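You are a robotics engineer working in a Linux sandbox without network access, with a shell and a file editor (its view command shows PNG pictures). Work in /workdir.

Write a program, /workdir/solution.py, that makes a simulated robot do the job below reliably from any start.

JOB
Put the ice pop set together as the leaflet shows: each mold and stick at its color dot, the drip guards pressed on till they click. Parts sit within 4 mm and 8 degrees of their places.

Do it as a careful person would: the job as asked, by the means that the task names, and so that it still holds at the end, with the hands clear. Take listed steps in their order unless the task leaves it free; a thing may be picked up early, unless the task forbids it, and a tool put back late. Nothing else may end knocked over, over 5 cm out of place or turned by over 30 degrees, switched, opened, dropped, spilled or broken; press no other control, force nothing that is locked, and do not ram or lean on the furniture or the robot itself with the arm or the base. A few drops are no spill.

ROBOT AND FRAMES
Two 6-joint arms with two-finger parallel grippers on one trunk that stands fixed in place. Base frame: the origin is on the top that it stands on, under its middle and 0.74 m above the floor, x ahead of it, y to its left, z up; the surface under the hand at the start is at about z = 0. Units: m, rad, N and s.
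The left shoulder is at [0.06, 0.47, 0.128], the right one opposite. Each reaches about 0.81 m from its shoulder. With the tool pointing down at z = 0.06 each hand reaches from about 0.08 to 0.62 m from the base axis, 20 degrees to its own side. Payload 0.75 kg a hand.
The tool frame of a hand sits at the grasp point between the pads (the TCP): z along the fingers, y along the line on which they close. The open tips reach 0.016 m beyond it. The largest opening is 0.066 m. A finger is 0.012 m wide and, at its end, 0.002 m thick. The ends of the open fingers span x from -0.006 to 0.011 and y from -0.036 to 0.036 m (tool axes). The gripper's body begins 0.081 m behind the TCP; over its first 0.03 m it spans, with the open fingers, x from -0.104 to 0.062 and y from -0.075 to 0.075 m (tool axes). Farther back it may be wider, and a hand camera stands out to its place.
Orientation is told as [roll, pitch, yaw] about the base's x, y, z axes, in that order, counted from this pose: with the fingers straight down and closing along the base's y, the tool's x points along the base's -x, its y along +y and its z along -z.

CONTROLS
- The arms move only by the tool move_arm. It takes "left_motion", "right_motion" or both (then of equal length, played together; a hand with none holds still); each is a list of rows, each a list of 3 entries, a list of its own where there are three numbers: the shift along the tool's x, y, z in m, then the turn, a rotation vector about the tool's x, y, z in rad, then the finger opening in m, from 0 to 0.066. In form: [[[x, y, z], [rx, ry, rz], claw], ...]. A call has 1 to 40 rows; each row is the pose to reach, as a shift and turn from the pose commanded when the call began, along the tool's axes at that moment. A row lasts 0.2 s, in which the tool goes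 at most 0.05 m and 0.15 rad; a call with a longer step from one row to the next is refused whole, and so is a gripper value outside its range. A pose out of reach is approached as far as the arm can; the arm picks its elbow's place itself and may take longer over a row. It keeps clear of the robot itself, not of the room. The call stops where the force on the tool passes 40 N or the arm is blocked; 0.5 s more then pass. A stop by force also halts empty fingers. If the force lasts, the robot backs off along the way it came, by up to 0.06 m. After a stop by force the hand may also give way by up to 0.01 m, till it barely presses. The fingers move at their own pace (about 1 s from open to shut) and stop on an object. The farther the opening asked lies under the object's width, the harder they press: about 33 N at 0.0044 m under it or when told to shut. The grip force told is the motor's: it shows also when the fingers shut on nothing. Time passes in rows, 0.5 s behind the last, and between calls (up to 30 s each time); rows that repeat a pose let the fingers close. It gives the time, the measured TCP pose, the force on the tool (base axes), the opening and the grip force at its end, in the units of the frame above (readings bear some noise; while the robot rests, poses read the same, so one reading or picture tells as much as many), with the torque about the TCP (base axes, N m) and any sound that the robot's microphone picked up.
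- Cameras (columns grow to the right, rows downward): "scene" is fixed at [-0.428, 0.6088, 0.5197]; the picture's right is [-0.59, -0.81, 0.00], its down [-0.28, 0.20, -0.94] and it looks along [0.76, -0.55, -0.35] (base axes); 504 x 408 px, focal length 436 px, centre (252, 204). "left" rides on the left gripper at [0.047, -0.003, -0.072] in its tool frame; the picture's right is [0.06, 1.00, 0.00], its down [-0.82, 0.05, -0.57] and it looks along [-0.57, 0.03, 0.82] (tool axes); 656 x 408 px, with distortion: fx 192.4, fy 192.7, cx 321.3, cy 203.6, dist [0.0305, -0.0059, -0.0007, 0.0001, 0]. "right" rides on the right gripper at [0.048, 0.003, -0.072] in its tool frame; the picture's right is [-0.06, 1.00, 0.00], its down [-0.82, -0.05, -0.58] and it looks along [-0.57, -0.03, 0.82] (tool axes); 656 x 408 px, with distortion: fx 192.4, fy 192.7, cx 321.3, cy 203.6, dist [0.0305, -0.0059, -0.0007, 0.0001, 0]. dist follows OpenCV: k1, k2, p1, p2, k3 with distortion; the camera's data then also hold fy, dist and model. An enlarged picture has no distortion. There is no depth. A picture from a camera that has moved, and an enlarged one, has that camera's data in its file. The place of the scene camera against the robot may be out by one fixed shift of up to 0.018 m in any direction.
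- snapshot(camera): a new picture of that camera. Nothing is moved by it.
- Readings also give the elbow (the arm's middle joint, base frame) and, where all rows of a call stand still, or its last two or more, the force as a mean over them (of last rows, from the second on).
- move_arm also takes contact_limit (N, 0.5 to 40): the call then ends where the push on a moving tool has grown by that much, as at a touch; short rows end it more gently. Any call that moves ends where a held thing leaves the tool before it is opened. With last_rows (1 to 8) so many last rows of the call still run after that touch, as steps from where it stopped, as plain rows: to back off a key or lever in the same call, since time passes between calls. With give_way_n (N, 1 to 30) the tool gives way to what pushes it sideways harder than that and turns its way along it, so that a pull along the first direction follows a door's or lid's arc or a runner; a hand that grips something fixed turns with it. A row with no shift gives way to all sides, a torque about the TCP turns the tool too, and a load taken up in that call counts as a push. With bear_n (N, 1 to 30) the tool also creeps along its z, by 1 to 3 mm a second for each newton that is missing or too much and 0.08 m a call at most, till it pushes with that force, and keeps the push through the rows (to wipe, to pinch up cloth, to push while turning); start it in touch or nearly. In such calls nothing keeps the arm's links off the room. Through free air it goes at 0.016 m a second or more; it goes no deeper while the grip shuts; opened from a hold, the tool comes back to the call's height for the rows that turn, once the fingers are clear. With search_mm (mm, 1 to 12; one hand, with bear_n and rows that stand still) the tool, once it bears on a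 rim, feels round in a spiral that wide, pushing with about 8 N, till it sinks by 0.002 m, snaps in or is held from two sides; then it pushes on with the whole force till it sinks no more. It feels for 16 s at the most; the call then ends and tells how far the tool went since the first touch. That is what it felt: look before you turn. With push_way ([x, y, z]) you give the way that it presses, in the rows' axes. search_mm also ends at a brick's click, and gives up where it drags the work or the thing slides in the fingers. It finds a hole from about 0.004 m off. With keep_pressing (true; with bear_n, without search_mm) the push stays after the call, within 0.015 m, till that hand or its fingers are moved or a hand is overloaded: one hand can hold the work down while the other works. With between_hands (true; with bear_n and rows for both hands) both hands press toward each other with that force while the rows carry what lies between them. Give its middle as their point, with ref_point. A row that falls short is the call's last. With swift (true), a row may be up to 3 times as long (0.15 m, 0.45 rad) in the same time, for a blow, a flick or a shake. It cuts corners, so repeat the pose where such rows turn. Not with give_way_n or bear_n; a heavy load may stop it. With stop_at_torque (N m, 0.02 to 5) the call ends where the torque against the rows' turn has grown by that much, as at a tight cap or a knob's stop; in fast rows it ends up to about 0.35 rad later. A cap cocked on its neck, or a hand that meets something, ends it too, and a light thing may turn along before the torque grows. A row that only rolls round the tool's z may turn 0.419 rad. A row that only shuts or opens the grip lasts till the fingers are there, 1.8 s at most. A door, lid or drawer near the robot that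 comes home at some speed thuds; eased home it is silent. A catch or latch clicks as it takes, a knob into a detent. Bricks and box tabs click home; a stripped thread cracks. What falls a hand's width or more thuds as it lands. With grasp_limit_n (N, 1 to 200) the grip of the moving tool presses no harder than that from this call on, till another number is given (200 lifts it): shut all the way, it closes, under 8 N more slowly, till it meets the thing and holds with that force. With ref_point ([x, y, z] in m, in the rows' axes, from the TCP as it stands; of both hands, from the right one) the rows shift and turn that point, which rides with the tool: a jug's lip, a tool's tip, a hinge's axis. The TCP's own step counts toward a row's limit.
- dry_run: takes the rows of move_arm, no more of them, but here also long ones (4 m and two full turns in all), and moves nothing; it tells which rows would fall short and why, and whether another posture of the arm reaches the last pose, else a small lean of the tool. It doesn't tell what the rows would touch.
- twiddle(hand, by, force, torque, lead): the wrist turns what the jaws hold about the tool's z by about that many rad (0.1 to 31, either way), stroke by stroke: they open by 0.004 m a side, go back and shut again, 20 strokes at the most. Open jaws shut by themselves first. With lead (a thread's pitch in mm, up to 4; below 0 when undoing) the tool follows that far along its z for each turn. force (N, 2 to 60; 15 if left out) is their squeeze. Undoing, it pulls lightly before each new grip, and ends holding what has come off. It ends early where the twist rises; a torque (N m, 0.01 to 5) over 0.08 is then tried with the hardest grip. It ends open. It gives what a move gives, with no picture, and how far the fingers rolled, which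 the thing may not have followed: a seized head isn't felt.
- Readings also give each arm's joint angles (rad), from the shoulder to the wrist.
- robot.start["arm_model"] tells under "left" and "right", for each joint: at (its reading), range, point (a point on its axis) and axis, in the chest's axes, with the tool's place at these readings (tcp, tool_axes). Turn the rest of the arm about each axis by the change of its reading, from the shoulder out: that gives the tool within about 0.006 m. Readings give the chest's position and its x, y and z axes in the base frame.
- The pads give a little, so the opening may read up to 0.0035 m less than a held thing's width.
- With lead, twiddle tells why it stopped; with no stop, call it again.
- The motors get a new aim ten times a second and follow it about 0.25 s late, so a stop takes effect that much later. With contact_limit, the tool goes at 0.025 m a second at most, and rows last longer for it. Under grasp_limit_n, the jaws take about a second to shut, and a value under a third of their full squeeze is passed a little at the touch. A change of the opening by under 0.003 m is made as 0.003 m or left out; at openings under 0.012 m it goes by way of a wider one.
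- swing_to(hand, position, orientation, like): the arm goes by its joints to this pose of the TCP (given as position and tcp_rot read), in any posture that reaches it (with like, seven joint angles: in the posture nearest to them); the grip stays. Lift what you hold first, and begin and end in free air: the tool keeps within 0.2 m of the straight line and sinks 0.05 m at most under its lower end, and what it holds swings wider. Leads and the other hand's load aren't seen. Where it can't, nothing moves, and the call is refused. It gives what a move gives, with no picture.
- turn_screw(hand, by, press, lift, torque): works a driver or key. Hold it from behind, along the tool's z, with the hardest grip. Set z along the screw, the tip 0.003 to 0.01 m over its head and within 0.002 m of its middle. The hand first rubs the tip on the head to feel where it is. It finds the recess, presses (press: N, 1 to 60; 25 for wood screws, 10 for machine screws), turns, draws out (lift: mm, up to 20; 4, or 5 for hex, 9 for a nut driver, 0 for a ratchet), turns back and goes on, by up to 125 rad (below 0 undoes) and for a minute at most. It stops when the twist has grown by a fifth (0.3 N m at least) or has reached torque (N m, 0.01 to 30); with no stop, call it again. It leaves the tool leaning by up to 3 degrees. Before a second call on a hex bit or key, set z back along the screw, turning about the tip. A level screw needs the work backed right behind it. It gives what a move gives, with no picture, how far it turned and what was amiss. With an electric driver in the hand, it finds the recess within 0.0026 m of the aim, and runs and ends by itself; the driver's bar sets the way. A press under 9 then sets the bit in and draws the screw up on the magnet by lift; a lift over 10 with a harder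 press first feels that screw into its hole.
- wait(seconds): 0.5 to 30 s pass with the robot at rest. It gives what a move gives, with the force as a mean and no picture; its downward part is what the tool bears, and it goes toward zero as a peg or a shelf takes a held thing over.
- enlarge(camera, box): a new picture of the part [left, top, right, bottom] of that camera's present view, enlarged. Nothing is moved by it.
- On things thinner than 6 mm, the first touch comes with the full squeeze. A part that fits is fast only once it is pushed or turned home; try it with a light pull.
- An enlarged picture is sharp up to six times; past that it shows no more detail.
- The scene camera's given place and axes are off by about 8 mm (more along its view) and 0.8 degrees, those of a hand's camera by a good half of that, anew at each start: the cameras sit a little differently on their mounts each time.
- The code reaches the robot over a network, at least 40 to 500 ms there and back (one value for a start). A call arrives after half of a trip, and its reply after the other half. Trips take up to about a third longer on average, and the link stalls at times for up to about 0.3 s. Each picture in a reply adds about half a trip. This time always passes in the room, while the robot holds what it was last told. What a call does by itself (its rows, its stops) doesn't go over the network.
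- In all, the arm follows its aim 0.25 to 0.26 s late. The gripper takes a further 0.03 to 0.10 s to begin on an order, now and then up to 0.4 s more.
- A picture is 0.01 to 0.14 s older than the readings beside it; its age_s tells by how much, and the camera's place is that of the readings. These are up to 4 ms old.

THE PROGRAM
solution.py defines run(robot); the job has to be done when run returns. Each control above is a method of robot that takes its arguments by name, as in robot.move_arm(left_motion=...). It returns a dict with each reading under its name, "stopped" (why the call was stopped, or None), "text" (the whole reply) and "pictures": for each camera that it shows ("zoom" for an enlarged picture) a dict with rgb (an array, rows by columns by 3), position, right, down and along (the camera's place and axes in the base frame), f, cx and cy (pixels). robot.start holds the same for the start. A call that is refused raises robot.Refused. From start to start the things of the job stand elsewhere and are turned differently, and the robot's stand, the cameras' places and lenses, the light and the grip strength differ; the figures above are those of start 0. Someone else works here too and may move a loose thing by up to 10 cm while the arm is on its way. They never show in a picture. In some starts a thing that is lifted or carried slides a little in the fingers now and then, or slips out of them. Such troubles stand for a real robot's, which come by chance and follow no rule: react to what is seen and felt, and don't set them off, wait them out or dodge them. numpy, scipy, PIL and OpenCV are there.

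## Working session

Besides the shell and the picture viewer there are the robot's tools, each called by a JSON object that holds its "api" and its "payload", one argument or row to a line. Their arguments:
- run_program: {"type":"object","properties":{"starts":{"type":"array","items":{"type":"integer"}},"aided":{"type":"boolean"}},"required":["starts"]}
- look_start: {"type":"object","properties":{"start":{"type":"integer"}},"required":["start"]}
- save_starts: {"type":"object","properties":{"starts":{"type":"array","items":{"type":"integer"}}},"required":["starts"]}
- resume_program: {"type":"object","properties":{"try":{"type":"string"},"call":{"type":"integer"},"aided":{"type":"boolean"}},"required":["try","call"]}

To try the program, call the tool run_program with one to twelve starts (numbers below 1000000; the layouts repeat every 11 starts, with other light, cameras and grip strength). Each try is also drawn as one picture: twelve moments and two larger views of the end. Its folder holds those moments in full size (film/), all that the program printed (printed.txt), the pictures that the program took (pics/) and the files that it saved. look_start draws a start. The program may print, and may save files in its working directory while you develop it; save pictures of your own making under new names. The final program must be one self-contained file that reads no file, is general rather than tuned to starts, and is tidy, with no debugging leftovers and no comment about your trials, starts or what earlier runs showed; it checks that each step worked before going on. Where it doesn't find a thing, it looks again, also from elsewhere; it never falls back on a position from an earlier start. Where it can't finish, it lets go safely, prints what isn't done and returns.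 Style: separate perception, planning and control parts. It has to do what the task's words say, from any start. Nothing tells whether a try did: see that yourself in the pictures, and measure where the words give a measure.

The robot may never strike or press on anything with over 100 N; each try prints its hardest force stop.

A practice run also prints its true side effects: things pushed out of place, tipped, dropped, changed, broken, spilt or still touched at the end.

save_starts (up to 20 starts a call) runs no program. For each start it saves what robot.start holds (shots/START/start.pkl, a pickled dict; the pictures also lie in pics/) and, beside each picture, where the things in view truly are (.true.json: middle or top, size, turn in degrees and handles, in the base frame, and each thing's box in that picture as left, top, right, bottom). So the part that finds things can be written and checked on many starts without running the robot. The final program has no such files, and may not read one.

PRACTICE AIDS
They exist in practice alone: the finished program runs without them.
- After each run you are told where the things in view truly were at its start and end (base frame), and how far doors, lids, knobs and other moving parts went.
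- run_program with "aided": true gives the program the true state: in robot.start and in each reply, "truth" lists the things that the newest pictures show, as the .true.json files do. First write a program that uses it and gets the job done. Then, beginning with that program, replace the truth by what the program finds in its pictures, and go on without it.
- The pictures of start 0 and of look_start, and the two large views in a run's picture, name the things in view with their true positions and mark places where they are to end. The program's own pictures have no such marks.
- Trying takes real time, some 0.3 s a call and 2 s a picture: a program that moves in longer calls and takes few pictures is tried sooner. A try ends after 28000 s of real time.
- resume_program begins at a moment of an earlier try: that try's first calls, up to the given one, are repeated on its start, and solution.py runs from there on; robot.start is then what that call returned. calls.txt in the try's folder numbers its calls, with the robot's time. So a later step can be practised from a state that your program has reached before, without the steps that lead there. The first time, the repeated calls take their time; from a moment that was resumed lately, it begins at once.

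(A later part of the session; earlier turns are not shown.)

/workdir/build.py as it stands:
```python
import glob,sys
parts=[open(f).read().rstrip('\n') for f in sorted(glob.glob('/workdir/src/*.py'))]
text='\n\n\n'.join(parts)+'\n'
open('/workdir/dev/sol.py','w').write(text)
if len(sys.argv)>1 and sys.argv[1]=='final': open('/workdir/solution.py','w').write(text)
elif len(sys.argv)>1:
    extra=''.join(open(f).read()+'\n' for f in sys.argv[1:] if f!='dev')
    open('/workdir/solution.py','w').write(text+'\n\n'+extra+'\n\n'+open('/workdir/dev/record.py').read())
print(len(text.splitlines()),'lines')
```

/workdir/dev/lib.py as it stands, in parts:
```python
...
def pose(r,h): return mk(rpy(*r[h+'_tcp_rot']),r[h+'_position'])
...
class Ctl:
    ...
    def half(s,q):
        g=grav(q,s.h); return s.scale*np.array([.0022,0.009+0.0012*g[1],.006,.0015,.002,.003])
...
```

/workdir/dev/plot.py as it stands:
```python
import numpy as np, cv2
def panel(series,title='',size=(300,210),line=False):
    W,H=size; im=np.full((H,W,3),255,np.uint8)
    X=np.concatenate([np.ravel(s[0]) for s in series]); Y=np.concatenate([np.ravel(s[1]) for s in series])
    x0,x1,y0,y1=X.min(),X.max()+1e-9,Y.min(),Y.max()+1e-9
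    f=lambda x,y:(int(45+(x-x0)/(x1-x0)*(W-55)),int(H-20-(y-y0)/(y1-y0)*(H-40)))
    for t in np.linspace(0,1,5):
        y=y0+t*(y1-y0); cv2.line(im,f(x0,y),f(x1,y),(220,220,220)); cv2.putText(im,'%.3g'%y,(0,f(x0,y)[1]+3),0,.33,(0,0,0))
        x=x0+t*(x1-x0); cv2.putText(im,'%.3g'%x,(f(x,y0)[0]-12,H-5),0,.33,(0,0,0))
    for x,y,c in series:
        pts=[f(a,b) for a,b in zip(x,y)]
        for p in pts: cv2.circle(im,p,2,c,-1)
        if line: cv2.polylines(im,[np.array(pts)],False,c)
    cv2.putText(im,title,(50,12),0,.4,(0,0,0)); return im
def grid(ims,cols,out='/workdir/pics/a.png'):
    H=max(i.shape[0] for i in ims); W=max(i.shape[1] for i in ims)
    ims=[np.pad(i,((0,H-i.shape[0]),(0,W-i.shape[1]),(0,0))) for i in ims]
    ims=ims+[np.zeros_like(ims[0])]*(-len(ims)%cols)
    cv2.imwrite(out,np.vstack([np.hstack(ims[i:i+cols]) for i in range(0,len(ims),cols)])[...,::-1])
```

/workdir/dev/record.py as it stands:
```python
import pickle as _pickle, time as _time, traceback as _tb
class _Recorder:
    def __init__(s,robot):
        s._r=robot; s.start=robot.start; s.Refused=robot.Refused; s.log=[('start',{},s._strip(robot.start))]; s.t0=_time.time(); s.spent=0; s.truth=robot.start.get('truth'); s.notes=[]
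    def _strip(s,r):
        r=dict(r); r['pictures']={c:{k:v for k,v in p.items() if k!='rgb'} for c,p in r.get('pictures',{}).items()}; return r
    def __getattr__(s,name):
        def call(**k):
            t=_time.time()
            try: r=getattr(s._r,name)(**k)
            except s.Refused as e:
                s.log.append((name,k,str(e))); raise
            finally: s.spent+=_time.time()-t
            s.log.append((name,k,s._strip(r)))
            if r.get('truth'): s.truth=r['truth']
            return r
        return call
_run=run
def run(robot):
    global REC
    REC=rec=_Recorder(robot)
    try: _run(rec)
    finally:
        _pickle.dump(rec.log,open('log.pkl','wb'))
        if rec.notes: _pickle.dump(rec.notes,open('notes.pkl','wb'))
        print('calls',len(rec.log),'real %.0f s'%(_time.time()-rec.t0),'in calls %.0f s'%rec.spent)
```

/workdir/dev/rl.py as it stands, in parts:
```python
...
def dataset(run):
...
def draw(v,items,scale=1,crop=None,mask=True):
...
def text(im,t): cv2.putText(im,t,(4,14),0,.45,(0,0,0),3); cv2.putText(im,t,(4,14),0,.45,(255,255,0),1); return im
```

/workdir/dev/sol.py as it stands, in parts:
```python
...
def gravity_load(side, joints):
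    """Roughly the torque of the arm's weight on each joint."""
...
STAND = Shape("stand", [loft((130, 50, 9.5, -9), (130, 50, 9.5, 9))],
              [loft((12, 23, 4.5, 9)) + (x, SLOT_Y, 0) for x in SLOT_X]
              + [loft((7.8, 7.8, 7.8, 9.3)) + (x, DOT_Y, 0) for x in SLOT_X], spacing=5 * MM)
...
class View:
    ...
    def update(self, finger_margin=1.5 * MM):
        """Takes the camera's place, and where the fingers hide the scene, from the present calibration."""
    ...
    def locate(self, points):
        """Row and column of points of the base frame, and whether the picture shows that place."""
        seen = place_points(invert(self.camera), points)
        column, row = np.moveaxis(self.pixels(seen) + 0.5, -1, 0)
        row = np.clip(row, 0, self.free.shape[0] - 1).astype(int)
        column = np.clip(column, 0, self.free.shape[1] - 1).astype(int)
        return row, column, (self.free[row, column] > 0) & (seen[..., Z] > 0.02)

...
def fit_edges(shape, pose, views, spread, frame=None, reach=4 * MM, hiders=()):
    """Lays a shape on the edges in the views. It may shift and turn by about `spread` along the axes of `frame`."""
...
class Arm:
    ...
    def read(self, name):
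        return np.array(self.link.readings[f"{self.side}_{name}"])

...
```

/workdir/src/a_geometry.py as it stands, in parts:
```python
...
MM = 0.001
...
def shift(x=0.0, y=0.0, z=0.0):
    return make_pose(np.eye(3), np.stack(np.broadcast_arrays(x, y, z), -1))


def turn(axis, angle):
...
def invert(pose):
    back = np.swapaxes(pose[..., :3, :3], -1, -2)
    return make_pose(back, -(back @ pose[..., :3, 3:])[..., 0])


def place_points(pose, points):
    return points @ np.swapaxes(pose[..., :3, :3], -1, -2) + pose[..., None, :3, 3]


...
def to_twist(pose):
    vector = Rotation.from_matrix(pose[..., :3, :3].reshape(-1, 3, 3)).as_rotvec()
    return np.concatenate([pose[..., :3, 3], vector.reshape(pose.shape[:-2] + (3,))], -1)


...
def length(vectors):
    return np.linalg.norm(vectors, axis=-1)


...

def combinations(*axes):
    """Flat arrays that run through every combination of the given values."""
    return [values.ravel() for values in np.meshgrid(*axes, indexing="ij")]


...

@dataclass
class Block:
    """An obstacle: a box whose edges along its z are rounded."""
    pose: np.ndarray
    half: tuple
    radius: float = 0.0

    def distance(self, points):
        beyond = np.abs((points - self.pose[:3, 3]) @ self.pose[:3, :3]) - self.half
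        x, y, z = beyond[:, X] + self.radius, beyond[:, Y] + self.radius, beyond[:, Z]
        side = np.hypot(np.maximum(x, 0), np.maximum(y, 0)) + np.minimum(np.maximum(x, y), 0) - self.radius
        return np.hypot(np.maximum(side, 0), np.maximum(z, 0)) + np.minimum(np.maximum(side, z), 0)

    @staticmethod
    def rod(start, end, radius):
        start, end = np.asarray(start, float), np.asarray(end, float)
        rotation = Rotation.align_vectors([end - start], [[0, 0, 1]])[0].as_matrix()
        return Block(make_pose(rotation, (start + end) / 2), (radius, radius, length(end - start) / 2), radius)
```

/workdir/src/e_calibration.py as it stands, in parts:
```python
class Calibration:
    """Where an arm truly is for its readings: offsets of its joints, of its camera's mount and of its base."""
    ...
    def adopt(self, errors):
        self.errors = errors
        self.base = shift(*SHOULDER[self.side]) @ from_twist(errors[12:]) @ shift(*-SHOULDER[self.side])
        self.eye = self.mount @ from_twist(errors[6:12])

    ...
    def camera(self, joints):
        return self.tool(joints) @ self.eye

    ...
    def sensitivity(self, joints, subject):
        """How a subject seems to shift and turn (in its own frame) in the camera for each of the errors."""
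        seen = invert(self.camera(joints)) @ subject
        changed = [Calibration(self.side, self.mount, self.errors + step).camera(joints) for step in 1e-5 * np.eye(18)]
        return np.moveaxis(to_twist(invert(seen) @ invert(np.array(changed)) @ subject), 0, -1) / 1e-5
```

View /workdir/start0/pics/000_scene.png

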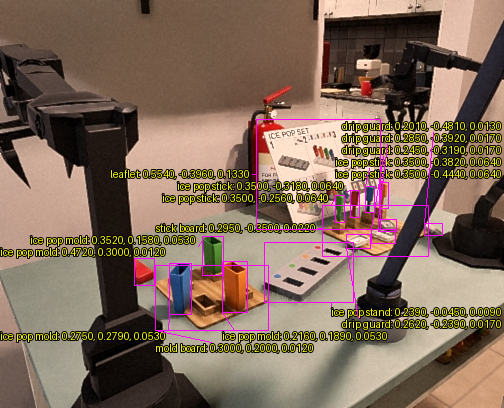

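```bash
cd /workdir && python build.py && cd dev && python - <<'E'
from rl import *
from plot import grid
cal,V,truth=dataset('015_start22')
for t in truth: print(t)
print([(v.index,v.side,v.zoom) for v in V])
grid([text(draw(v,[],0.75),'%d %s'%(v.index,v.side)) for v in V if not v.zoom][:10:2]+[text(draw(v,[],0.75),'%d %s'%(v.index,v.side)) for v in V if not v.zoom and v.side=='right'][:10:3],3)
E
```

```text
726 lines
{'name': 'ice pop stand', 'centre': [0.239, -0.045, 0.009], 'size': [0.26, 0.1, 0.018], 'yaw': 107.0, 'tilt': 0, 'foot_top_z': [0.0, 0.019]}
{'name': 'ice pop mold', 'centre': [0.472, 0.3, 0.012], 'size': [0.028, 0.05, 0.09], 'yaw': -170.0, 'tilt': 88, 'foot_top_z': [-0.003, 0.028]}
{'name': 'ice pop stick', 'centre': [0.35, -0.318, 0.064], 'size': [0.01, 0.022, 0.112], 'yaw': -90.0, 'tilt': 1, 'foot_top_z': [0.008, 0.12]}
{'name': 'ice pop mold', 'centre': [0.216, 0.189, 0.053], 'size': [0.028, 0.05, 0.09], 'yaw': 94.0, 'tilt': 0, 'foot_top_z': [0.008, 0.098]}
{'name': 'ice pop stick', 'centre': [0.35, -0.444, 0.064], 'size': [0.01, 0.022, 0.112], 'yaw': -90.0, 'tilt': 1, 'foot_top_z': [0.008, 0.12]}
{'name': 'ice pop mold', 'centre': [0.352, 0.158, 0.053], 'size': [0.028, 0.05, 0.09], 'yaw': -90.0, 'tilt': 0, 'foot_top_z': [0.008, 0.098]}
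{'name': 'ice pop stick', 'centre': [0.35, -0.256, 0.064], 'size': [0.01, 0.022, 0.112], 'yaw': -90.0, 'tilt': 1, 'foot_top_z': [0.008, 0.12]}
{'name': 'ice pop mold', 'centre': [0.275, 0.279, 0.053], 'size': [0.028, 0.05, 0.09], 'yaw': -139.0, 'tilt': 0, 'foot_top_z': [0.008, 0.098]}
{'name': 'ice pop stick', 'centre': [0.35, -0.382, 0.064], 'size': [0.01, 0.022, 0.112], 'yaw': -90.0, 'tilt': 1, 'foot_top_z': [0.008, 0.12]}
{'name': 'drip guard', 'centre': [0.262, -0.239, 0.017], 'size': [0.036, 0.058, 0.018], 'yaw': -179.0, 'tilt': 0, 'foot_top_z': [0.008, 0.026]}
{'name': 'drip guard', 'centre': [0.245, -0.319, 0.017], 'size': [0.036, 0.058, 0.018], 'yaw': -90.0, 'tilt': 0, 'foot_top_z': [0.008, 0.026]}
{'name': 'drip guard', 'centre': [0.285, -0.392, 0.017], 'size': [0.036, 0.058, 0.018], 'yaw': -124.0, 'tilt': 0, 'foot_top_z': [0.008, 0.026]}
{'name': 'drip guard', 'centre': [0.201, -0.481, 0.013], 'size': [0.036, 0.058, 0.018], 'yaw': -109.0, 'tilt': 35, 'foot_top_z': [-0.005, 0.03]}
{'name': 'stick board', 'centre': [0.295, -0.35, 0.022], 'size': [0.24, 0.2, 0.043], 'yaw': -90.0, 'tilt': 0, 'foot_top_z': [0.0, 0.043]}
{'name': 'leaflet', 'centre': [0.554, -0.396, 0.133], 'size': [0.42, 0.193, 0.265], 'yaw': -89.0, 'tilt': 0, 'foot_top_z': [0.0, 0.265]}
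{'name': 'mold board', 'centre': [0.3, 0.2, 0.012], 'size': [0.17, 0.21, 0.024], 'yaw': -90.0, 'tilt': 0, 'foot_top_z': [0.0, 0.024]}
[(6, 'left', False), (8, 'left', False), (10, 'left', False), (12, 'left', False), (14, 'left', False), (16, 'left', False), (18, 'left', False), (20, 'left', False), (22, 'left', False), (24, 'left', False), (26, 'left', False), (27, 'left', True), (29, 'left', False), (30, 'left', True), (32, 'left', False), (33, 'left', True), (35, 'left', False), (36, 'left', True), (38, 'left', False), (39, 'left', True), (41, 'left', False), (42, 'left', True), (44, 'left', False), (45, 'left', True), (47, 'left', False), (48, 'left', True), (50, 'left', False), (51, 'left', True), (54, 'right', False), (56, 'right', False), (58, 'right', False), (60, 'right', False), (62, 'right', False), (64, 'right', False), (66, 'right', False), (68, 'right', False), (70, 'right', False), (72, 'right', False), (74, 'right', False), (75, 'right', True), (77, 'right', False), (78, 'right', True), (80, 'right', False), (81, 'right', True), (83, 'right', False), (84, 'right', True), (86, 'right', False), (87, 'right', True), (89, 'right', False), (90, 'right', True), (92, 'right', False), (93, 'right', True), (95, 'right', False), (96, 'right', True), (98, 'right', False), (99, 'right', True)]
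```

View /workdir/pics/a.png

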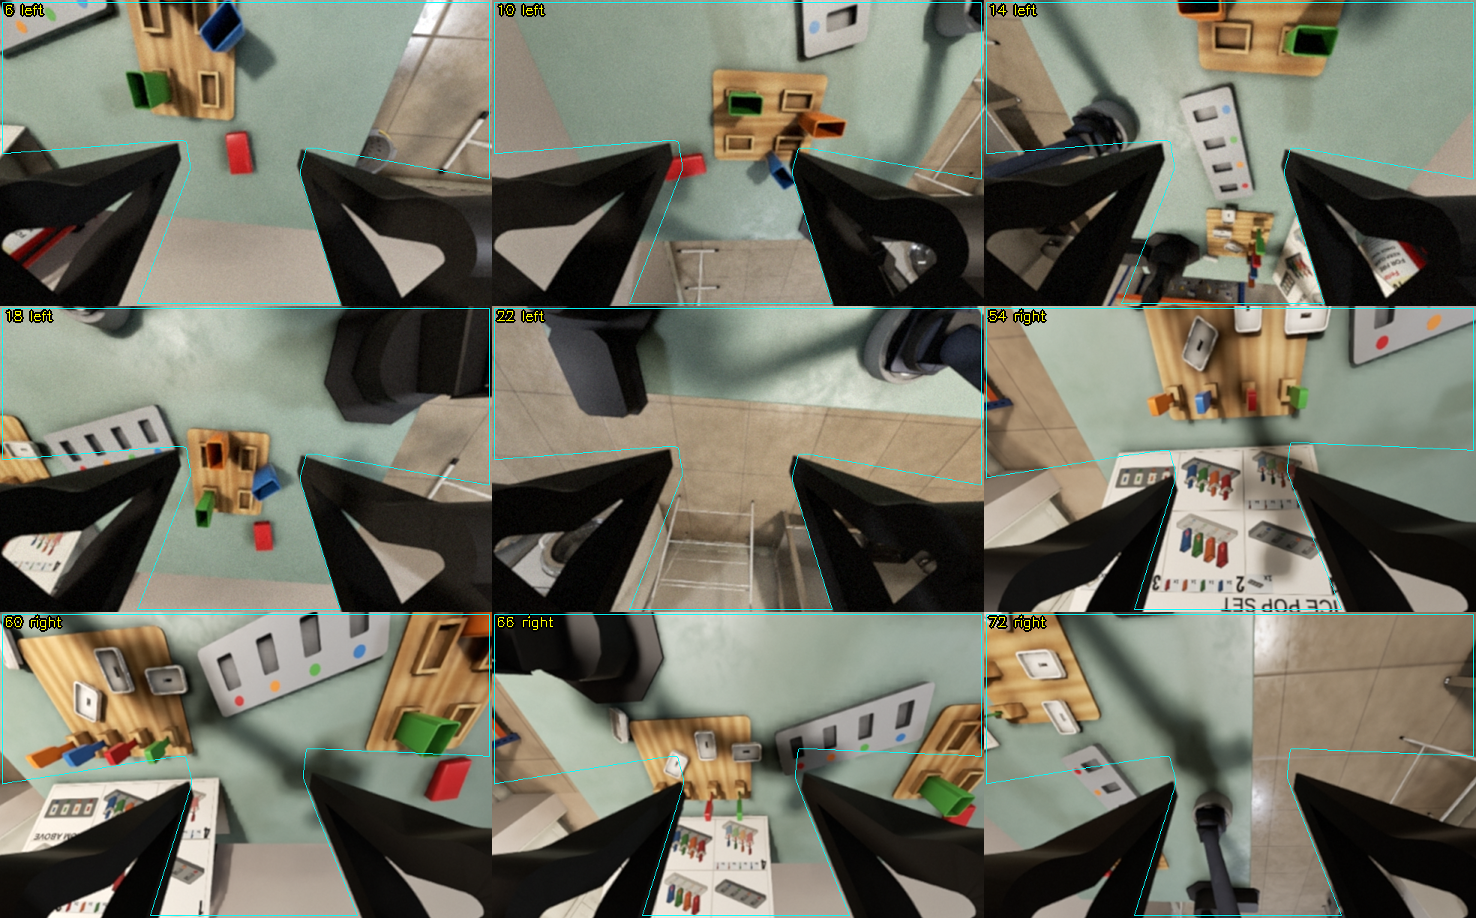

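```bash
cd /workdir && python - <<'E'
import re
s=open('src/e_calibration.py').read()
s+='''

@dataclass
class Sighting:
    """The stand as one view shows it: its pose in the camera's frame, and how firmly (in its own frame)."""
    view: View
    seen: np.ndarray
    firmness: np.ndarray
    era: int
    misfit: float = 0.0

    @staticmethod
    def of(view, fit, era):
        rotation = np.kron(np.eye(2), fit.pose[:3, :3])
        doubt = np.linalg.inv(rotation.T @ fit.information @ rotation + np.eye(6)) + np.diag(SIGHTING_NOISE ** 2)
        return Sighting(view, invert(view.camera) @ fit.pose, np.linalg.cholesky(np.linalg.inv(doubt)).T, era)


SIGHTING_NOISE = np.array([0.4 * MM, 0.4 * MM, 0.5 * MM, 0.003, 0.002, 0.002])


def on_table(shape, x, y, yaw):
    return shift(x, y, shape.half[Z]) @ turn(Z, yaw)


def calibrate(calibrations, sightings):
    """Finds the errors with which all sightings of an era show the stand in one place; returns the newest place."""
    eras = sorted({sighting.era for sighting in sightings})
    spread = np.concatenate([Calibration.SPREAD] * len(calibrations) + [np.ones(3) * 100] * len(eras))
    columns = {key: index for index, key in enumerate(calibrations)}
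    places = {sighting.era: sighting.view.camera @ sighting.seen for sighting in sightings}
    places = {era: np.array([*pose[:2, 3], heading_of(pose)]) for era, pose in places.items()}
    for tolerance in (np.inf, 30, 10, 5, 4, 4):
        errors = np.concatenate([calibration.errors for calibration in calibrations] + [np.zeros(3)] * len(eras))
        information, pull = np.diag(spread ** -2.0), -errors / spread ** 2
        for sighting in sightings:
            calibration, joints = sighting.view.calibration, sighting.view.joints
            stand = on_table(STAND, *places[sighting.era])
            miss = sighting.firmness @ to_twist(invert(stand) @ calibration.camera(joints) @ sighting.seen)
            slope = np.zeros((6, len(spread)))
            first = 18 * columns[calibration]
            slope[:, first:first + 18] = calibration.sensitivity(joints, stand)
            first = 18 * len(calibrations) + 3 * eras.index(sighting.era)
            slope[:2, first:first + 2], slope[5, first + 2] = stand[:2, :2].T, 1
            slope, sighting.misfit = sighting.firmness @ slope, length(miss)
            trust = 1 / (1 + (sighting.misfit / tolerance) ** 2)
            information, pull = information + trust * slope.T @ slope, pull + trust * slope.T @ miss
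        *steps, rest = np.split(np.linalg.solve(information, pull), 18 * np.arange(1, len(calibrations) + 1))
        for calibration, step in zip(calibrations, steps):
            calibration.adopt(calibration.errors + step)
        for era, step in zip(eras, rest.reshape(-1, 3)):
            places[era] += step
    return on_table(STAND, *places[eras[-1]])
'''
open('src/e_calibration.py','w').write(s)
s=open('src/a_geometry.py').read()
s=s.replace('''def combinations(''','''def heading_of(pose):
    return np.arctan2(pose[..., Y, X], pose[..., X, X])


def combinations(''')
open('src/a_geometry.py','w').write(s)
E
python build.py; cat > dev/t13.py <<'E'
from rl import *
from plot import grid
import sys,time
def calibrated(run,verbose=False,zoom_only=False):
    cal,V,truth=dataset(run); st=[t for t in truth if t['name']=='ice pop stand'][0]; T0=T=S.shift(*st['centre'])@S.turn(2,st['yaw']*S.DEG)
    for it in range(3):
        sg=[]
        for v in V:
            v.update(0.005 if it==0 else 0.002)
            if v.locate(S.place_points(T,S.STAND.points))[2].mean()<0.5 or (zoom_only and not v.zoom): continue
            if it==0: f=S.fit_edges(S.STAND,T,[v],[.008,.008,.008,.04,.04,.04],frame=v.camera,reach=0.03); f=S.fit_edges(S.STAND,f.pose,[v],[.01,.01,.01,.1,.1,.1],reach=0.002)
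            else: f=S.fit_edges(S.STAND,T,[v],[.01,.01,.01,.1,.1,.1],reach=0.004)
            if f.quality>0.55: sg.append(S.Sighting.of(v,f,0)); sg[-1].q=f.quality
        t=time.time(); T=S.calibrate(list(cal.values()),sg)
        if verbose: print(len(sg),'%.2fs'%(time.time()-t),'stand err',S.to_twist(S.invert(T0)@T)*1000,'misfit',np.array([s.misfit for s in sg]).round(1))
    for v in V: v.update()
    if verbose:
        for c in cal.values(): print(c.side,(c.errors*1000).round(1))
        r=np.array([S.to_twist(S.invert(T)@s.view.camera@s.seen) for s in sg]); z=np.array([s.view.zoom for s in sg]); print('rms zoom',r[z].std(0)*1000,'mean',r[z].mean(0)*1000,'q',np.mean([s.q for s in sg]))
    return cal,V,truth,T
if __name__=='__main__':
    for run in sys.argv[1:]: calibrated(run,True)
E
cd dev && python t13.py 015_start22 015_start23 015_start28
```

```text
783 lines
39 0.63s stand err [-3.184  2.037  0.     0.     0.    -8.147] misfit [ 7.6  4.8  1.8  1.4  2.   1.8  5.3  2.7  3.3  2.3  5.4  8.1  7.2  9.4 14.2  2.3  1.7  4.5  3.   1.8  2.1  5.3  1.3  1.5  0.8  0.8  1.2  2.5  1.9  1.3  0.6  6.2  5.9
  5.6  1.2  1.5  1.5  1.1  0.8]
45 0.72s stand err [-3.345  1.681  0.     0.     0.    -9.5  ] misfit [ 5.7  7.2  4.8  1.6  1.2  1.8  1.6  5.   2.5  3.1  2.   6.2 10.9  8.6 10.8 11.8 15.5  1.2  1.4  1.4  1.3  1.6  4.6  2.4  1.7  3.3  9.9  4.5  8.4  1.5  0.6  0.8  1.2
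  3.   2.2  1.9  0.9  6.   5.8  5.2  0.9  1.5  1.7  1.1  0.8]
44 0.70s stand err [-3.153  1.509  0.     0.     0.    -9.84 ] misfit [ 5.5  7.3  4.9  1.8  1.3  1.8  1.6  4.6  2.3  2.9  2.   6.7  9.3  8.5 10.8 13.2 14.   1.2  1.4  1.2  1.6  2.   4.4  2.3  3.6  3.6  4.6  1.3  1.5  0.7  0.8  1.4  2.5
  2.1  1.9  0.6  6.1  5.9  5.4 13.9  1.5  1.7  1.1  0.8]
left [ 26.    7.2  -0.5 -88.8  -1.9  12.1   3.8   2.3  -3.3   0.5   0.4   0.7   0.9  -0.3   1.1   0.2  -7.4   2.3]
right [ 12.3   4.4  -2.4 -51.5   9.5  -0.4  -2.7  -8.3  -3.    0.6  -0.5  -0.   -0.9   0.3   1.5  -7.4  -1.9   1.1]
rms zoom [ 1.215  1.004  1.734 18.     7.179  1.974] mean [-0.082 -0.204 -0.741  3.072  1.426 -0.629] q 0.7527169443900834
46 0.79s stand err [ 1.328 -1.291  0.     0.     0.    -0.766] misfit [ 1.   1.2  6.7  4.1  2.   0.9  1.1  1.7  1.   2.5  1.4  9.  11.   0.9  1.6  1.3  2.9  1.2  1.1  0.5  1.3  1.3  6.2  2.7  3.   1.7  2.4  5.   2.8  2.1 13.3 12.5  1.1
  1.2  0.6  1.1  1.   1.1  3.7  1.8  1.6  1.3  1.8  1.2  8.5 10.5]
47 0.77s stand err [ 1.307 -1.227  0.     0.     0.    -1.011] misfit [ 1.   1.3  6.3  4.   4.2  0.9  1.2  1.5  1.1  2.5  1.6  8.8  1.8  2.2  0.9  1.6  1.3  2.5  0.9  0.9  0.6  1.2  1.4  6.3  2.8  3.2  1.6  3.1  5.2  2.8  2.2 13.2 12.4
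  1.3  1.1  0.5  1.   1.2  1.   4.1  1.9  1.6  1.2  1.8  1.3  8.6 10.4]
47 0.77s stand err [ 1.352 -1.234  0.     0.     0.    -0.926] misfit [ 1.   1.4  6.4  4.2  2.1  0.9  1.2  1.6  1.1  2.6  1.5  8.9 10.9  1.9  0.8  1.5  1.3  2.5  0.8  1.   0.5  1.3  1.4  6.3  2.8  3.   1.5  2.8  5.1  3.2  2.3 13.1 12.5
  1.2  1.1  0.5  1.   1.2  1.   3.9  1.9  1.6  1.3  1.6  1.2  8.5 10.5]
left [-3.3 -2.1 -3.7 32.6 27.4 30.3  1.9 -3.3  2.2  0.3 -3.8 -0.3  0.2 -1.7 -1.7  6.  -1.7 -0.3]
right [ 13.5  -8.5  -3.9 -23.5  -1.2  27.3   0.6  -1.8  -5.1  -5.2 -11.1  -5.5  -0.2   1.7   0.5  -4.9   7.    1.2]
rms zoom [1.172 0.779 1.582 5.45  6.534 2.562] mean [-0.13  -0.349 -0.507 -1.403  1.161 -0.675] q 0.8172564358101457
45 0.74s stand err [ 2.109 -1.968  0.     0.     0.    -3.607] misfit [ 8.8  1.8  1.8  3.9  0.6  1.3  1.2  0.8  1.5  1.7  1.9  1.3  1.6  1.4  7.1  1.5  1.6  2.1  4.1  3.8  6.8  2.2  2.5  2.2  4.4 30.8  3.5  1.9  2.   1.6  0.7  1.7  1.3
  1.1  0.7  1.2  1.6  2.3  0.8  2.2  1.7  2.5  1.6  2.1  1.4]
46 0.73s stand err [ 2.11  -1.958  0.     0.     0.    -3.458] misfit [ 8.6  1.8  1.7  4.5  0.7  1.3  1.2  0.8  1.5  1.7  1.8  1.3 18.9  1.4  7.2  1.5  1.6  2.1  4.   3.8  6.9  2.1  2.   1.8  4.5  1.5  2.8  2.6  3.8  1.9  1.7  0.7  1.8
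  1.3  1.3  1.1  1.1  1.4  2.   0.9  1.9  1.4 10.2  1.9  2.   1.4]
46 0.73s stand err [ 2.085 -2.049  0.     0.     0.    -3.342] misfit [ 8.5  2.   1.9  4.8  0.8  1.6  1.1  1.   1.8  2.   1.6  1.  18.5  1.7  7.   1.8  1.8  2.5  3.6  3.3  6.3  7.3  2.6  1.9  4.4  1.3  2.8  2.6  1.8  2.1  1.7  0.8  1.8
  1.4  1.   0.9  1.2  1.4  2.2  0.9  2.   1.7  2.   1.7  2.2  1.4]
left [  3.9   2.    5.   -5.1  11.6  33.1   0.6   2.9  -0.2   7.   -4.1  -0.1   0.3  -1.3   1.    7.9 -14.3   0.4]
right [  9.7   5.6   2.9 -29.2   7.4  73.4   5.1   2.2 -10.6  -6.1  -6.9   0.8  -0.3   1.3   0.4  -1.7 -10.    0.9]
rms zoom [0.533 0.354 0.799 2.359 2.97  1.068] mean [ 0.08  -0.097  0.122 -0.133 -0.175  0.304] q 0.8161761841957207
```

```bash
cd /workdir/dev && cat > t14.py <<'E'
from t13 import *
cal,V,truth,T=calibrated(sys.argv[1]); ims=[]
for v in V:
    if not v.zoom: continue
    f=S.fit_edges(S.STAND,T,[v],[.01,.01,.01,.1,.1,.1],reach=0.004); s=S.Sighting.of(v,f,0); d=S.to_twist(S.invert(T)@f.pose); m=S.length(s.firmness@d)
    print(v.index,'%.2f %.1f'%(f.quality,m),d*1000)
    if m>5: ims+=[text(draw(v,[(S.STAND,f.pose)],1.2),'%d fit %.2f'%(v.index,f.quality)),text(draw(v,[(S.STAND,T)],1.2),'model')]
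grid(ims[:6],2)
E
python t14.py 015_start22
```

```text
27 0.86 1.3 [-0.408  0.152  0.034  0.256 -0.778 -1.218]
30 0.86 1.6 [-0.325  0.52   0.155 -0.472 -1.435  1.014]
33 0.78 2.2 [ 0.588 -0.159  0.86  -0.068 -2.081 -0.33 ]
36 0.83 1.9 [ 0.631 -0.182  0.214 -2.17   0.425  1.904]
39 0.74 9.3 [ -1.609  -1.841  -3.171 -13.52   18.029  -6.418]
42 0.75 11.0 [ -3.028  -1.161  -3.225 -20.937  15.024  -0.193]
45 0.63 10.9 [ -2.116  -1.505  -2.446  13.908  23.544 -13.839]
48 0.78 1.2 [ 0.34   0.02   0.179 -1.915 -1.638 -0.949]
51 0.80 1.4 [ 0.261  0.119  0.237 -2.405 -1.988  0.235]
75 0.85 1.3 [-0.129 -0.436  0.181 -2.261  0.448  0.728]
78 0.89 0.8 [ 0.033  0.062  0.112  0.424 -1.309 -0.966]
81 0.89 1.4 [-0.211  0.41   0.504  2.391  1.417  0.526]
84 0.84 1.9 [ 0.164  0.219  0.163 -7.843  2.581 -1.439]
87 0.88 0.6 [ 0.003 -0.058  0.228 -0.773  0.72   0.476]
90 0.90 5.9 [  0.923  -1.07   -1.611   2.966 -11.788   2.883]
93 0.88 1.1 [ 0.279 -0.125 -0.099  1.098 -2.735 -0.749]
96 0.90 1.7 [-0.139  0.146  0.143  1.19   3.453 -2.142]
99 0.92 0.8 [ 0.107 -0.055  0.022  0.871  1.708 -0.576]
```

View /workdir/pics/a.png

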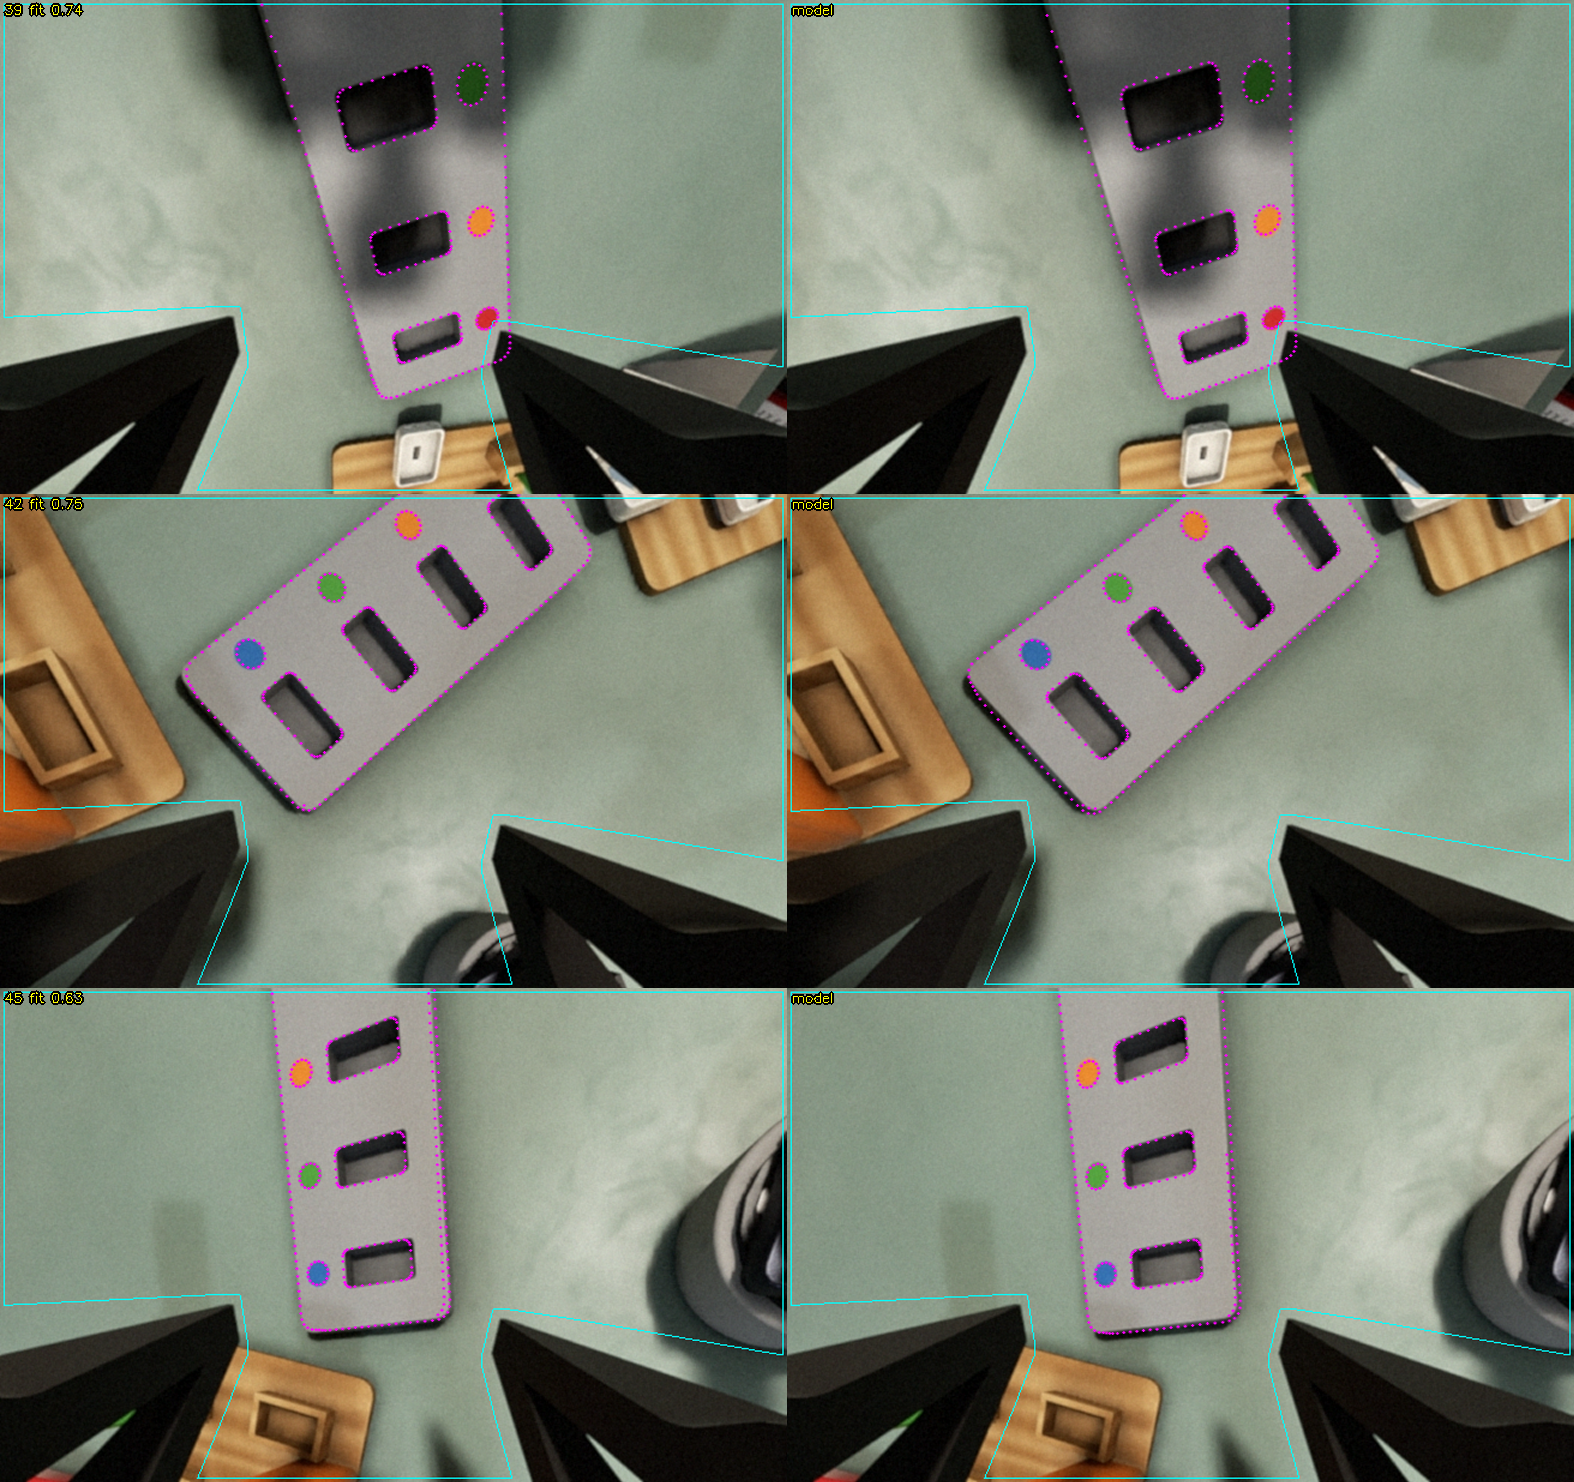

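```bash
cd /workdir/dev && cat > t15.py <<'E'
from t13 import *
import pickle
out={}
for run in sys.argv[1:]:
    cal,V,truth,T=calibrated(run); rows=[]
    for v in V:
        if v.locate(S.place_points(T,S.STAND.points))[2].mean()<0.5: continue
        fs=[S.fit_edges(S.STAND,T,[v],[.01,.01,.01,.1,.1,.1],reach=r) for r in (0.003,0.008)]; f=max(fs,key=lambda f:f.quality)
        if f.quality<0.6: continue
        s=S.Sighting.of(v,f,0); rows.append((v.side,v.zoom,v.index,v.joints,s.seen,s.firmness,f.quality))
        if not v.zoom: continue
        d=S.to_twist(S.invert(T)@f.pose); J=v.calibration.sensitivity(v.joints,T)[:,:6]; A=s.firmness@J
        dq=np.linalg.solve(A.T@A+np.eye(6)/.02**2,A.T@s.firmness@d)
        print(v.index,v.side[0],'%4.1f'%S.length(s.firmness@d),(dq*1000).round(0),'q',v.joints.round(2),'g',S.gravity_load(v.side,v.joints)[3:].round(2))
    out[run]=({h:(c.mount,c.errors) for h,c in cal.items()},T,rows,truth)
pickle.dump(out,open('sightings.pkl','wb'))
E
python t15.py 015_start22 015_start23 015_start28
```

```text
27 l  1.3 [-0. -1.  3.  0. -0. -2.] q [-1.69  0.7   0.73  0.67  1.76 -1.06] g [-0.39  0.01  0.02]
30 l  1.6 [ 1. -4.  8. -1. -4. -1.] q [-1.69  0.6   0.88  0.67  1.71 -1.62] g [-0.4  -0.02  0.  ]
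33 l  2.2 [-1.  1.  3. -3. -5.  4.] q [-0.86 -0.1   1.99 -0.59  0.81 -1.06] g [ 0.18  0.2  -0.03]
36 l  1.9 [ 0.  5. -6. -2.  3. -0.] q [-0.7   0.57  1.02 -0.65  1.6  -0.71] g [ 0.33  0.   -0.02]
39 l  3.7 [ -4. -11.  23.   6. -12.  -7.] q [-1.48  0.78  0.6   0.35  1.72  0.16] g [-0.19  0.08  0.02]
42 l 11.0 [ 10. -10. -16. -37.  19.  39.] q [-1.67 -0.08  2.    0.67  0.88  1.64] g [-0.23  0.12  0.01]
45 l  2.1 [ 5. -4.  6. -3. -7.  6.] q [-1.59 -0.14  2.04  0.62  0.84  2.8 ] g [-0.25  0.12 -0.02]
48 l  1.3 [ 2.  0.  3. -3. -2.  2.] q [-0.78  0.44  1.15 -0.66  1.56  1.84] g [ 0.4  -0.02  0.01]
51 l  1.4 [ 2.  1.  1. -3. -0.  4.] q [-0.76  0.39  1.26 -0.67  1.52  2.42] g [ 0.39 -0.05  0.02]
75 r  1.3 [-0.  1. -0.  2.  1.  1.] q [ 0.98  0.79  0.59  0.3   1.95 -0.5 ] g [-0.19 -0.06  0.02]
78 r  0.7 [ 1.  1. -2. -1.  1.  1.] q [0.57 0.38 1.32 0.65 1.59 0.01] g [-0.35 -0.05  0.03]
81 r  1.4 [ 1.  1.  3. -4. -3.  5.] q [ 1.7  -0.3   2.17 -0.64  0.93 -0.62] g [ 0.24  0.16 -0.03]
84 r  1.9 [-5. -1. -1.  6.  0. -6.] q [ 1.47  0.63  0.67 -0.3   2.04 -2.3 ] g [ 0.11 -0.14  0.02]
87 r  0.7 [-1.  1.  0.  2.  0. -1.] q [ 0.82 -0.42  2.26  0.58  0.88 -2.61] g [-0.27  0.15 -0.03]
90 r  5.9 [ 12. -10.  -5. -21.   4.  27.] q [ 0.62 -0.34  2.25  0.67  0.93  1.35] g [-0.24  0.12  0.02]
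93 r  1.3 [ 2. -1. -2. -3.  1.  3.] q [0.52 0.28 1.51 0.64 1.54 1.48] g [-0.3  -0.12 -0.01]
96 r  1.6 [ 0. -4.  6. -1. -5.  2.] q [ 1.73  0.21  1.52 -0.65  1.55  2.32] g [ 0.38 -0.11  0.02]
99 r  0.9 [ 1. -3.  4. -0. -2.  2.] q [ 1.72  0.25  1.45 -0.65  1.56  1.76] g [ 0.39 -0.08 -0.  ]
27 l  1.2 [-1.  1. -1.  1.  1.  2.] q [-1.66  0.03  1.76  0.59  0.98 -0.34] g [-0.27  0.2   0.02]
30 l  1.1 [ 1.  3. -3. -0.  2.  0.] q [-0.92 -0.13  2.02 -0.55  0.78 -1.13] g [ 0.16  0.22 -0.03]
33 l  1.4 [ 1. -4.  9. -1. -6.  3.] q [-0.75  0.55  1.04 -0.66  1.57 -0.22] g [ 0.35  0.03 -0.03]
36 l  1.9 [-0.  4. -9. -1.  6.  3.] q [-1.66  0.62  1.02  0.66  1.57 -1.68] g [-0.4  -0.04  0.  ]
39 l  0.9 [-0. -2.  4.  0. -3. -0.] q [-0.75  0.33  1.41 -0.67  1.46 -2.74] g [ 0.35 -0.09  0.03]
43 l  1.3 [ 3. -0. -2. -5.  1.  7.] q [-1.72 -0.07  1.98  0.67  0.91  1.6 ] g [-0.24  0.11  0.01]
46 l  0.8 [-0.  0.  1.  2. -1. -3.] q [-1.69 -0.1   2.02  0.67  0.89  2.14] g [-0.25  0.09 -0.01]
49 l  0.5 [-0.  1. -1.  0.  0. -1.] q [-0.82  0.39  1.23 -0.66  1.51  1.85] g [ 0.4  -0.01  0.01]
52 l  1.4 [-0. -2.  5. -0. -4. -0.] q [-1.32  0.7   0.68 -0.    1.77  1.81] g [ 0.05 -0.01 -0.  ]
76 r  2.3 [-1.  5. -6. -0.  3. -3.] q [ 1.39  0.68  0.77 -0.29  1.88  0.8 ] g [ 0.2  -0.07 -0.02]
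79 r  2.6 [  1.  10. -14.  -1.  10.   7.] q [0.59 0.32 1.42 0.64 1.55 0.01] g [-0.35 -0.05  0.03]
82 r  1.1 [-1.  0. -0.  1.  2. -0.] q [ 0.93 -0.22  2.19  0.61  0.71 -1.01] g [-0.22  0.21  0.  ]
85 r  1.0 [-2.  2. -2.  3. -0. -3.] q [ 1.74 -0.42  2.32 -0.66  0.95 -2.14] g [0.26 0.09 0.01]
88 r  1.0 [-2. -1.  0.  2. -2. -1.] q [ 1.79 -0.34  2.23 -0.67  0.97 -1.05] g [ 0.25  0.11 -0.02]
91 r  1.9 [ 1. -7. 12. -0. -8.  2.] q [ 1.51  0.6   0.74 -0.29  2.03 -2.25] g [ 0.11 -0.15  0.02]
95 r  1.2 [ 2.  1. -1. -1.  0.  3.] q [ 0.69 -0.45  2.34  0.65  0.9   1.93] g [-0.24  0.12  0.  ]
98 r  1.2 [ 1.  4. -5. -0.  3.  3.] q [0.56 0.15 1.67 0.64 1.51 2.56] g [-0.32 -0.15 -0.03]
101 r 10.3 [ -6. -14.  -9.  15.   4. -21.] q [ 1.77  0.2   1.53 -0.64  1.57  2.34] g [ 0.38 -0.12  0.01]
27 l  1.5 [ 2. -1.  3. -2. -3.  1.] q [-1.64  0.49  0.88  0.27  1.54 -1.11] g [-0.2   0.15 -0.  ]
30 l  0.9 [ 1.  2. -2. -2.  2.  0.] q [-1.01  0.43  1.25 -0.65  1.33 -0.39] g [ 0.33  0.08 -0.03]
33 l  1.9 [ 1. -0.  3. -1. -4.  0.] q [-1.67  0.61  0.89  0.27  1.43 -0.11] g [-0.16  0.17  0.01]
36 l  1.1 [-2. -1. -2.  3.  1. -4.] q [-0.98  0.34  1.42 -0.67  1.28 -1.36] g [ 0.31  0.03 -0.01]
39 l  1.6 [-2.  1.  1.  2. -2. -3.] q [-1.4  -0.15  2.07 -0.18  0.58 -2.33] g [ 0.03  0.32 -0.02]
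42 l  1.7 [-2.  1.  3.  2. -5. -3.] q [-1.55 -0.12  1.97  0.    0.62  1.57] g [0.05 0.37 0.03]
45 l  2.5 [ 1. -3.  9. -1. -9.  1.] q [-1.54  0.19  1.4  -0.01  1.2   2.13] g [0.05 0.18 0.01]
48 l  3.4 [-1.  0. -8.  6.  6. -7.] q [-1.1   0.31  1.35 -0.65  1.29  1.64] g [0.38 0.07 0.01]
51 l  2.8 [ 3.  2.  4. -7. -1.  5.] q [-1.08  0.24  1.52 -0.67  1.24  2.74] g [0.36 0.01 0.03]
75 r  2.1 [-0.  5.  0. -2. -2.  3.] q [ 2.22 -0.33  2.14 -0.68  1.29  0.83] g [ 0.37  0.02 -0.02]
78 r  0.8 [-1.  2. -0. -0. -0. -0.] q [ 2.26 -0.3   2.14 -0.69  1.3   0.36] g [ 0.35  0.   -0.03]
81 r  1.4 [-1.  3. -3.  1.  2. -1.] q [ 1.43  0.49  1.11 -0.05  1.89  1.43] g [ 0.08 -0.19 -0.02]
84 r  0.9 [-2. -0.  2.  1. -1. -3.] q [ 0.58 -0.19  2.11  0.65  1.42  1.46] g [-0.29 -0.13 -0.01]
87 r  1.5 [-1.  1.  1.  2. -1. -3.] q [0.86 0.5  1.17 0.52 1.89 0.4 ] g [-0.27 -0.18  0.02]
90 r  0.9 [-0.  1. -1.  0.  1. -0.] q [ 0.93  0.46  1.16  0.55  1.91 -1.08] g [-0.33 -0.18  0.03]
93 r  1.7 [ 1.  6. -1. -1.  2.  2.] q [ 2.34 -0.47  2.33 -0.68  1.32 -2.19] g [ 0.32 -0.08  0.02]
96 r  1.6 [-1. -3. -1.  2. -0. -0.] q [ 2.17  0.17  1.62 -0.54  1.74 -2.52] g [ 0.27 -0.24  0.03]
99 r  1.4 [ 1.  4. -5. -2.  2.  1.] q [ 0.71 -0.28  2.1   0.67  1.43 -2.57] g [-0.37 -0.11 -0.02]
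```

```bash
cd /workdir/dev && cat > t14.py <<'E'
from t13 import *
cal,V,truth,T=calibrated(sys.argv[1]); ims=[]
for v in V:
    if v.index not in map(int,sys.argv[2:]): continue
    for sp,r in (([1e-5]*6,.002),([.001]*3+[.003]*3,.002),([.01,.01,.01,.1,.1,.1],.002),([.01,.01,.01,.1,.1,.1],.004),([.01,.01,.01,.1,.1,.1],.008)):
        f=S.fit_edges(S.STAND,T,[v],sp,reach=r); print(v.index,'%.2f'%f.quality,S.to_twist(S.invert(T)@f.pose)*1000)
    ims+=[text(draw(v,[(S.STAND,f.pose)],2,(780,520)),'%d fit %.2f'%(v.index,f.quality)),text(draw(v,[(S.STAND,T)],2,(780,520)),'model')]
grid(ims[:6],2)
E
python t14.py 015_start22 42 90
```

```text
42 0.41 [-0.01   0.004  0.003  0.     0.     0.   ]
42 0.74 [-0.5    0.592  0.469 -0.417 -3.72   3.85 ]
42 0.73 [ -2.703  -1.064  -2.909 -18.636  14.988  -0.887]
42 0.75 [ -3.028  -1.161  -3.225 -20.937  15.024  -0.193]
42 0.75 [ -3.03   -1.166  -3.221 -20.779  15.074  -0.182]
90 0.64 [-0.005 -0.009  0.002 -0.    -0.     0.   ]
90 0.88 [ 0.746 -0.992 -1.334  0.91  -7.728  1.917]
90 0.90 [  0.915  -1.072  -1.606   2.805 -11.821   2.82 ]
90 0.90 [  0.923  -1.07   -1.611   2.966 -11.788   2.883]
90 0.90 [  0.922  -1.071  -1.61    3.007 -11.786   2.886]
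```

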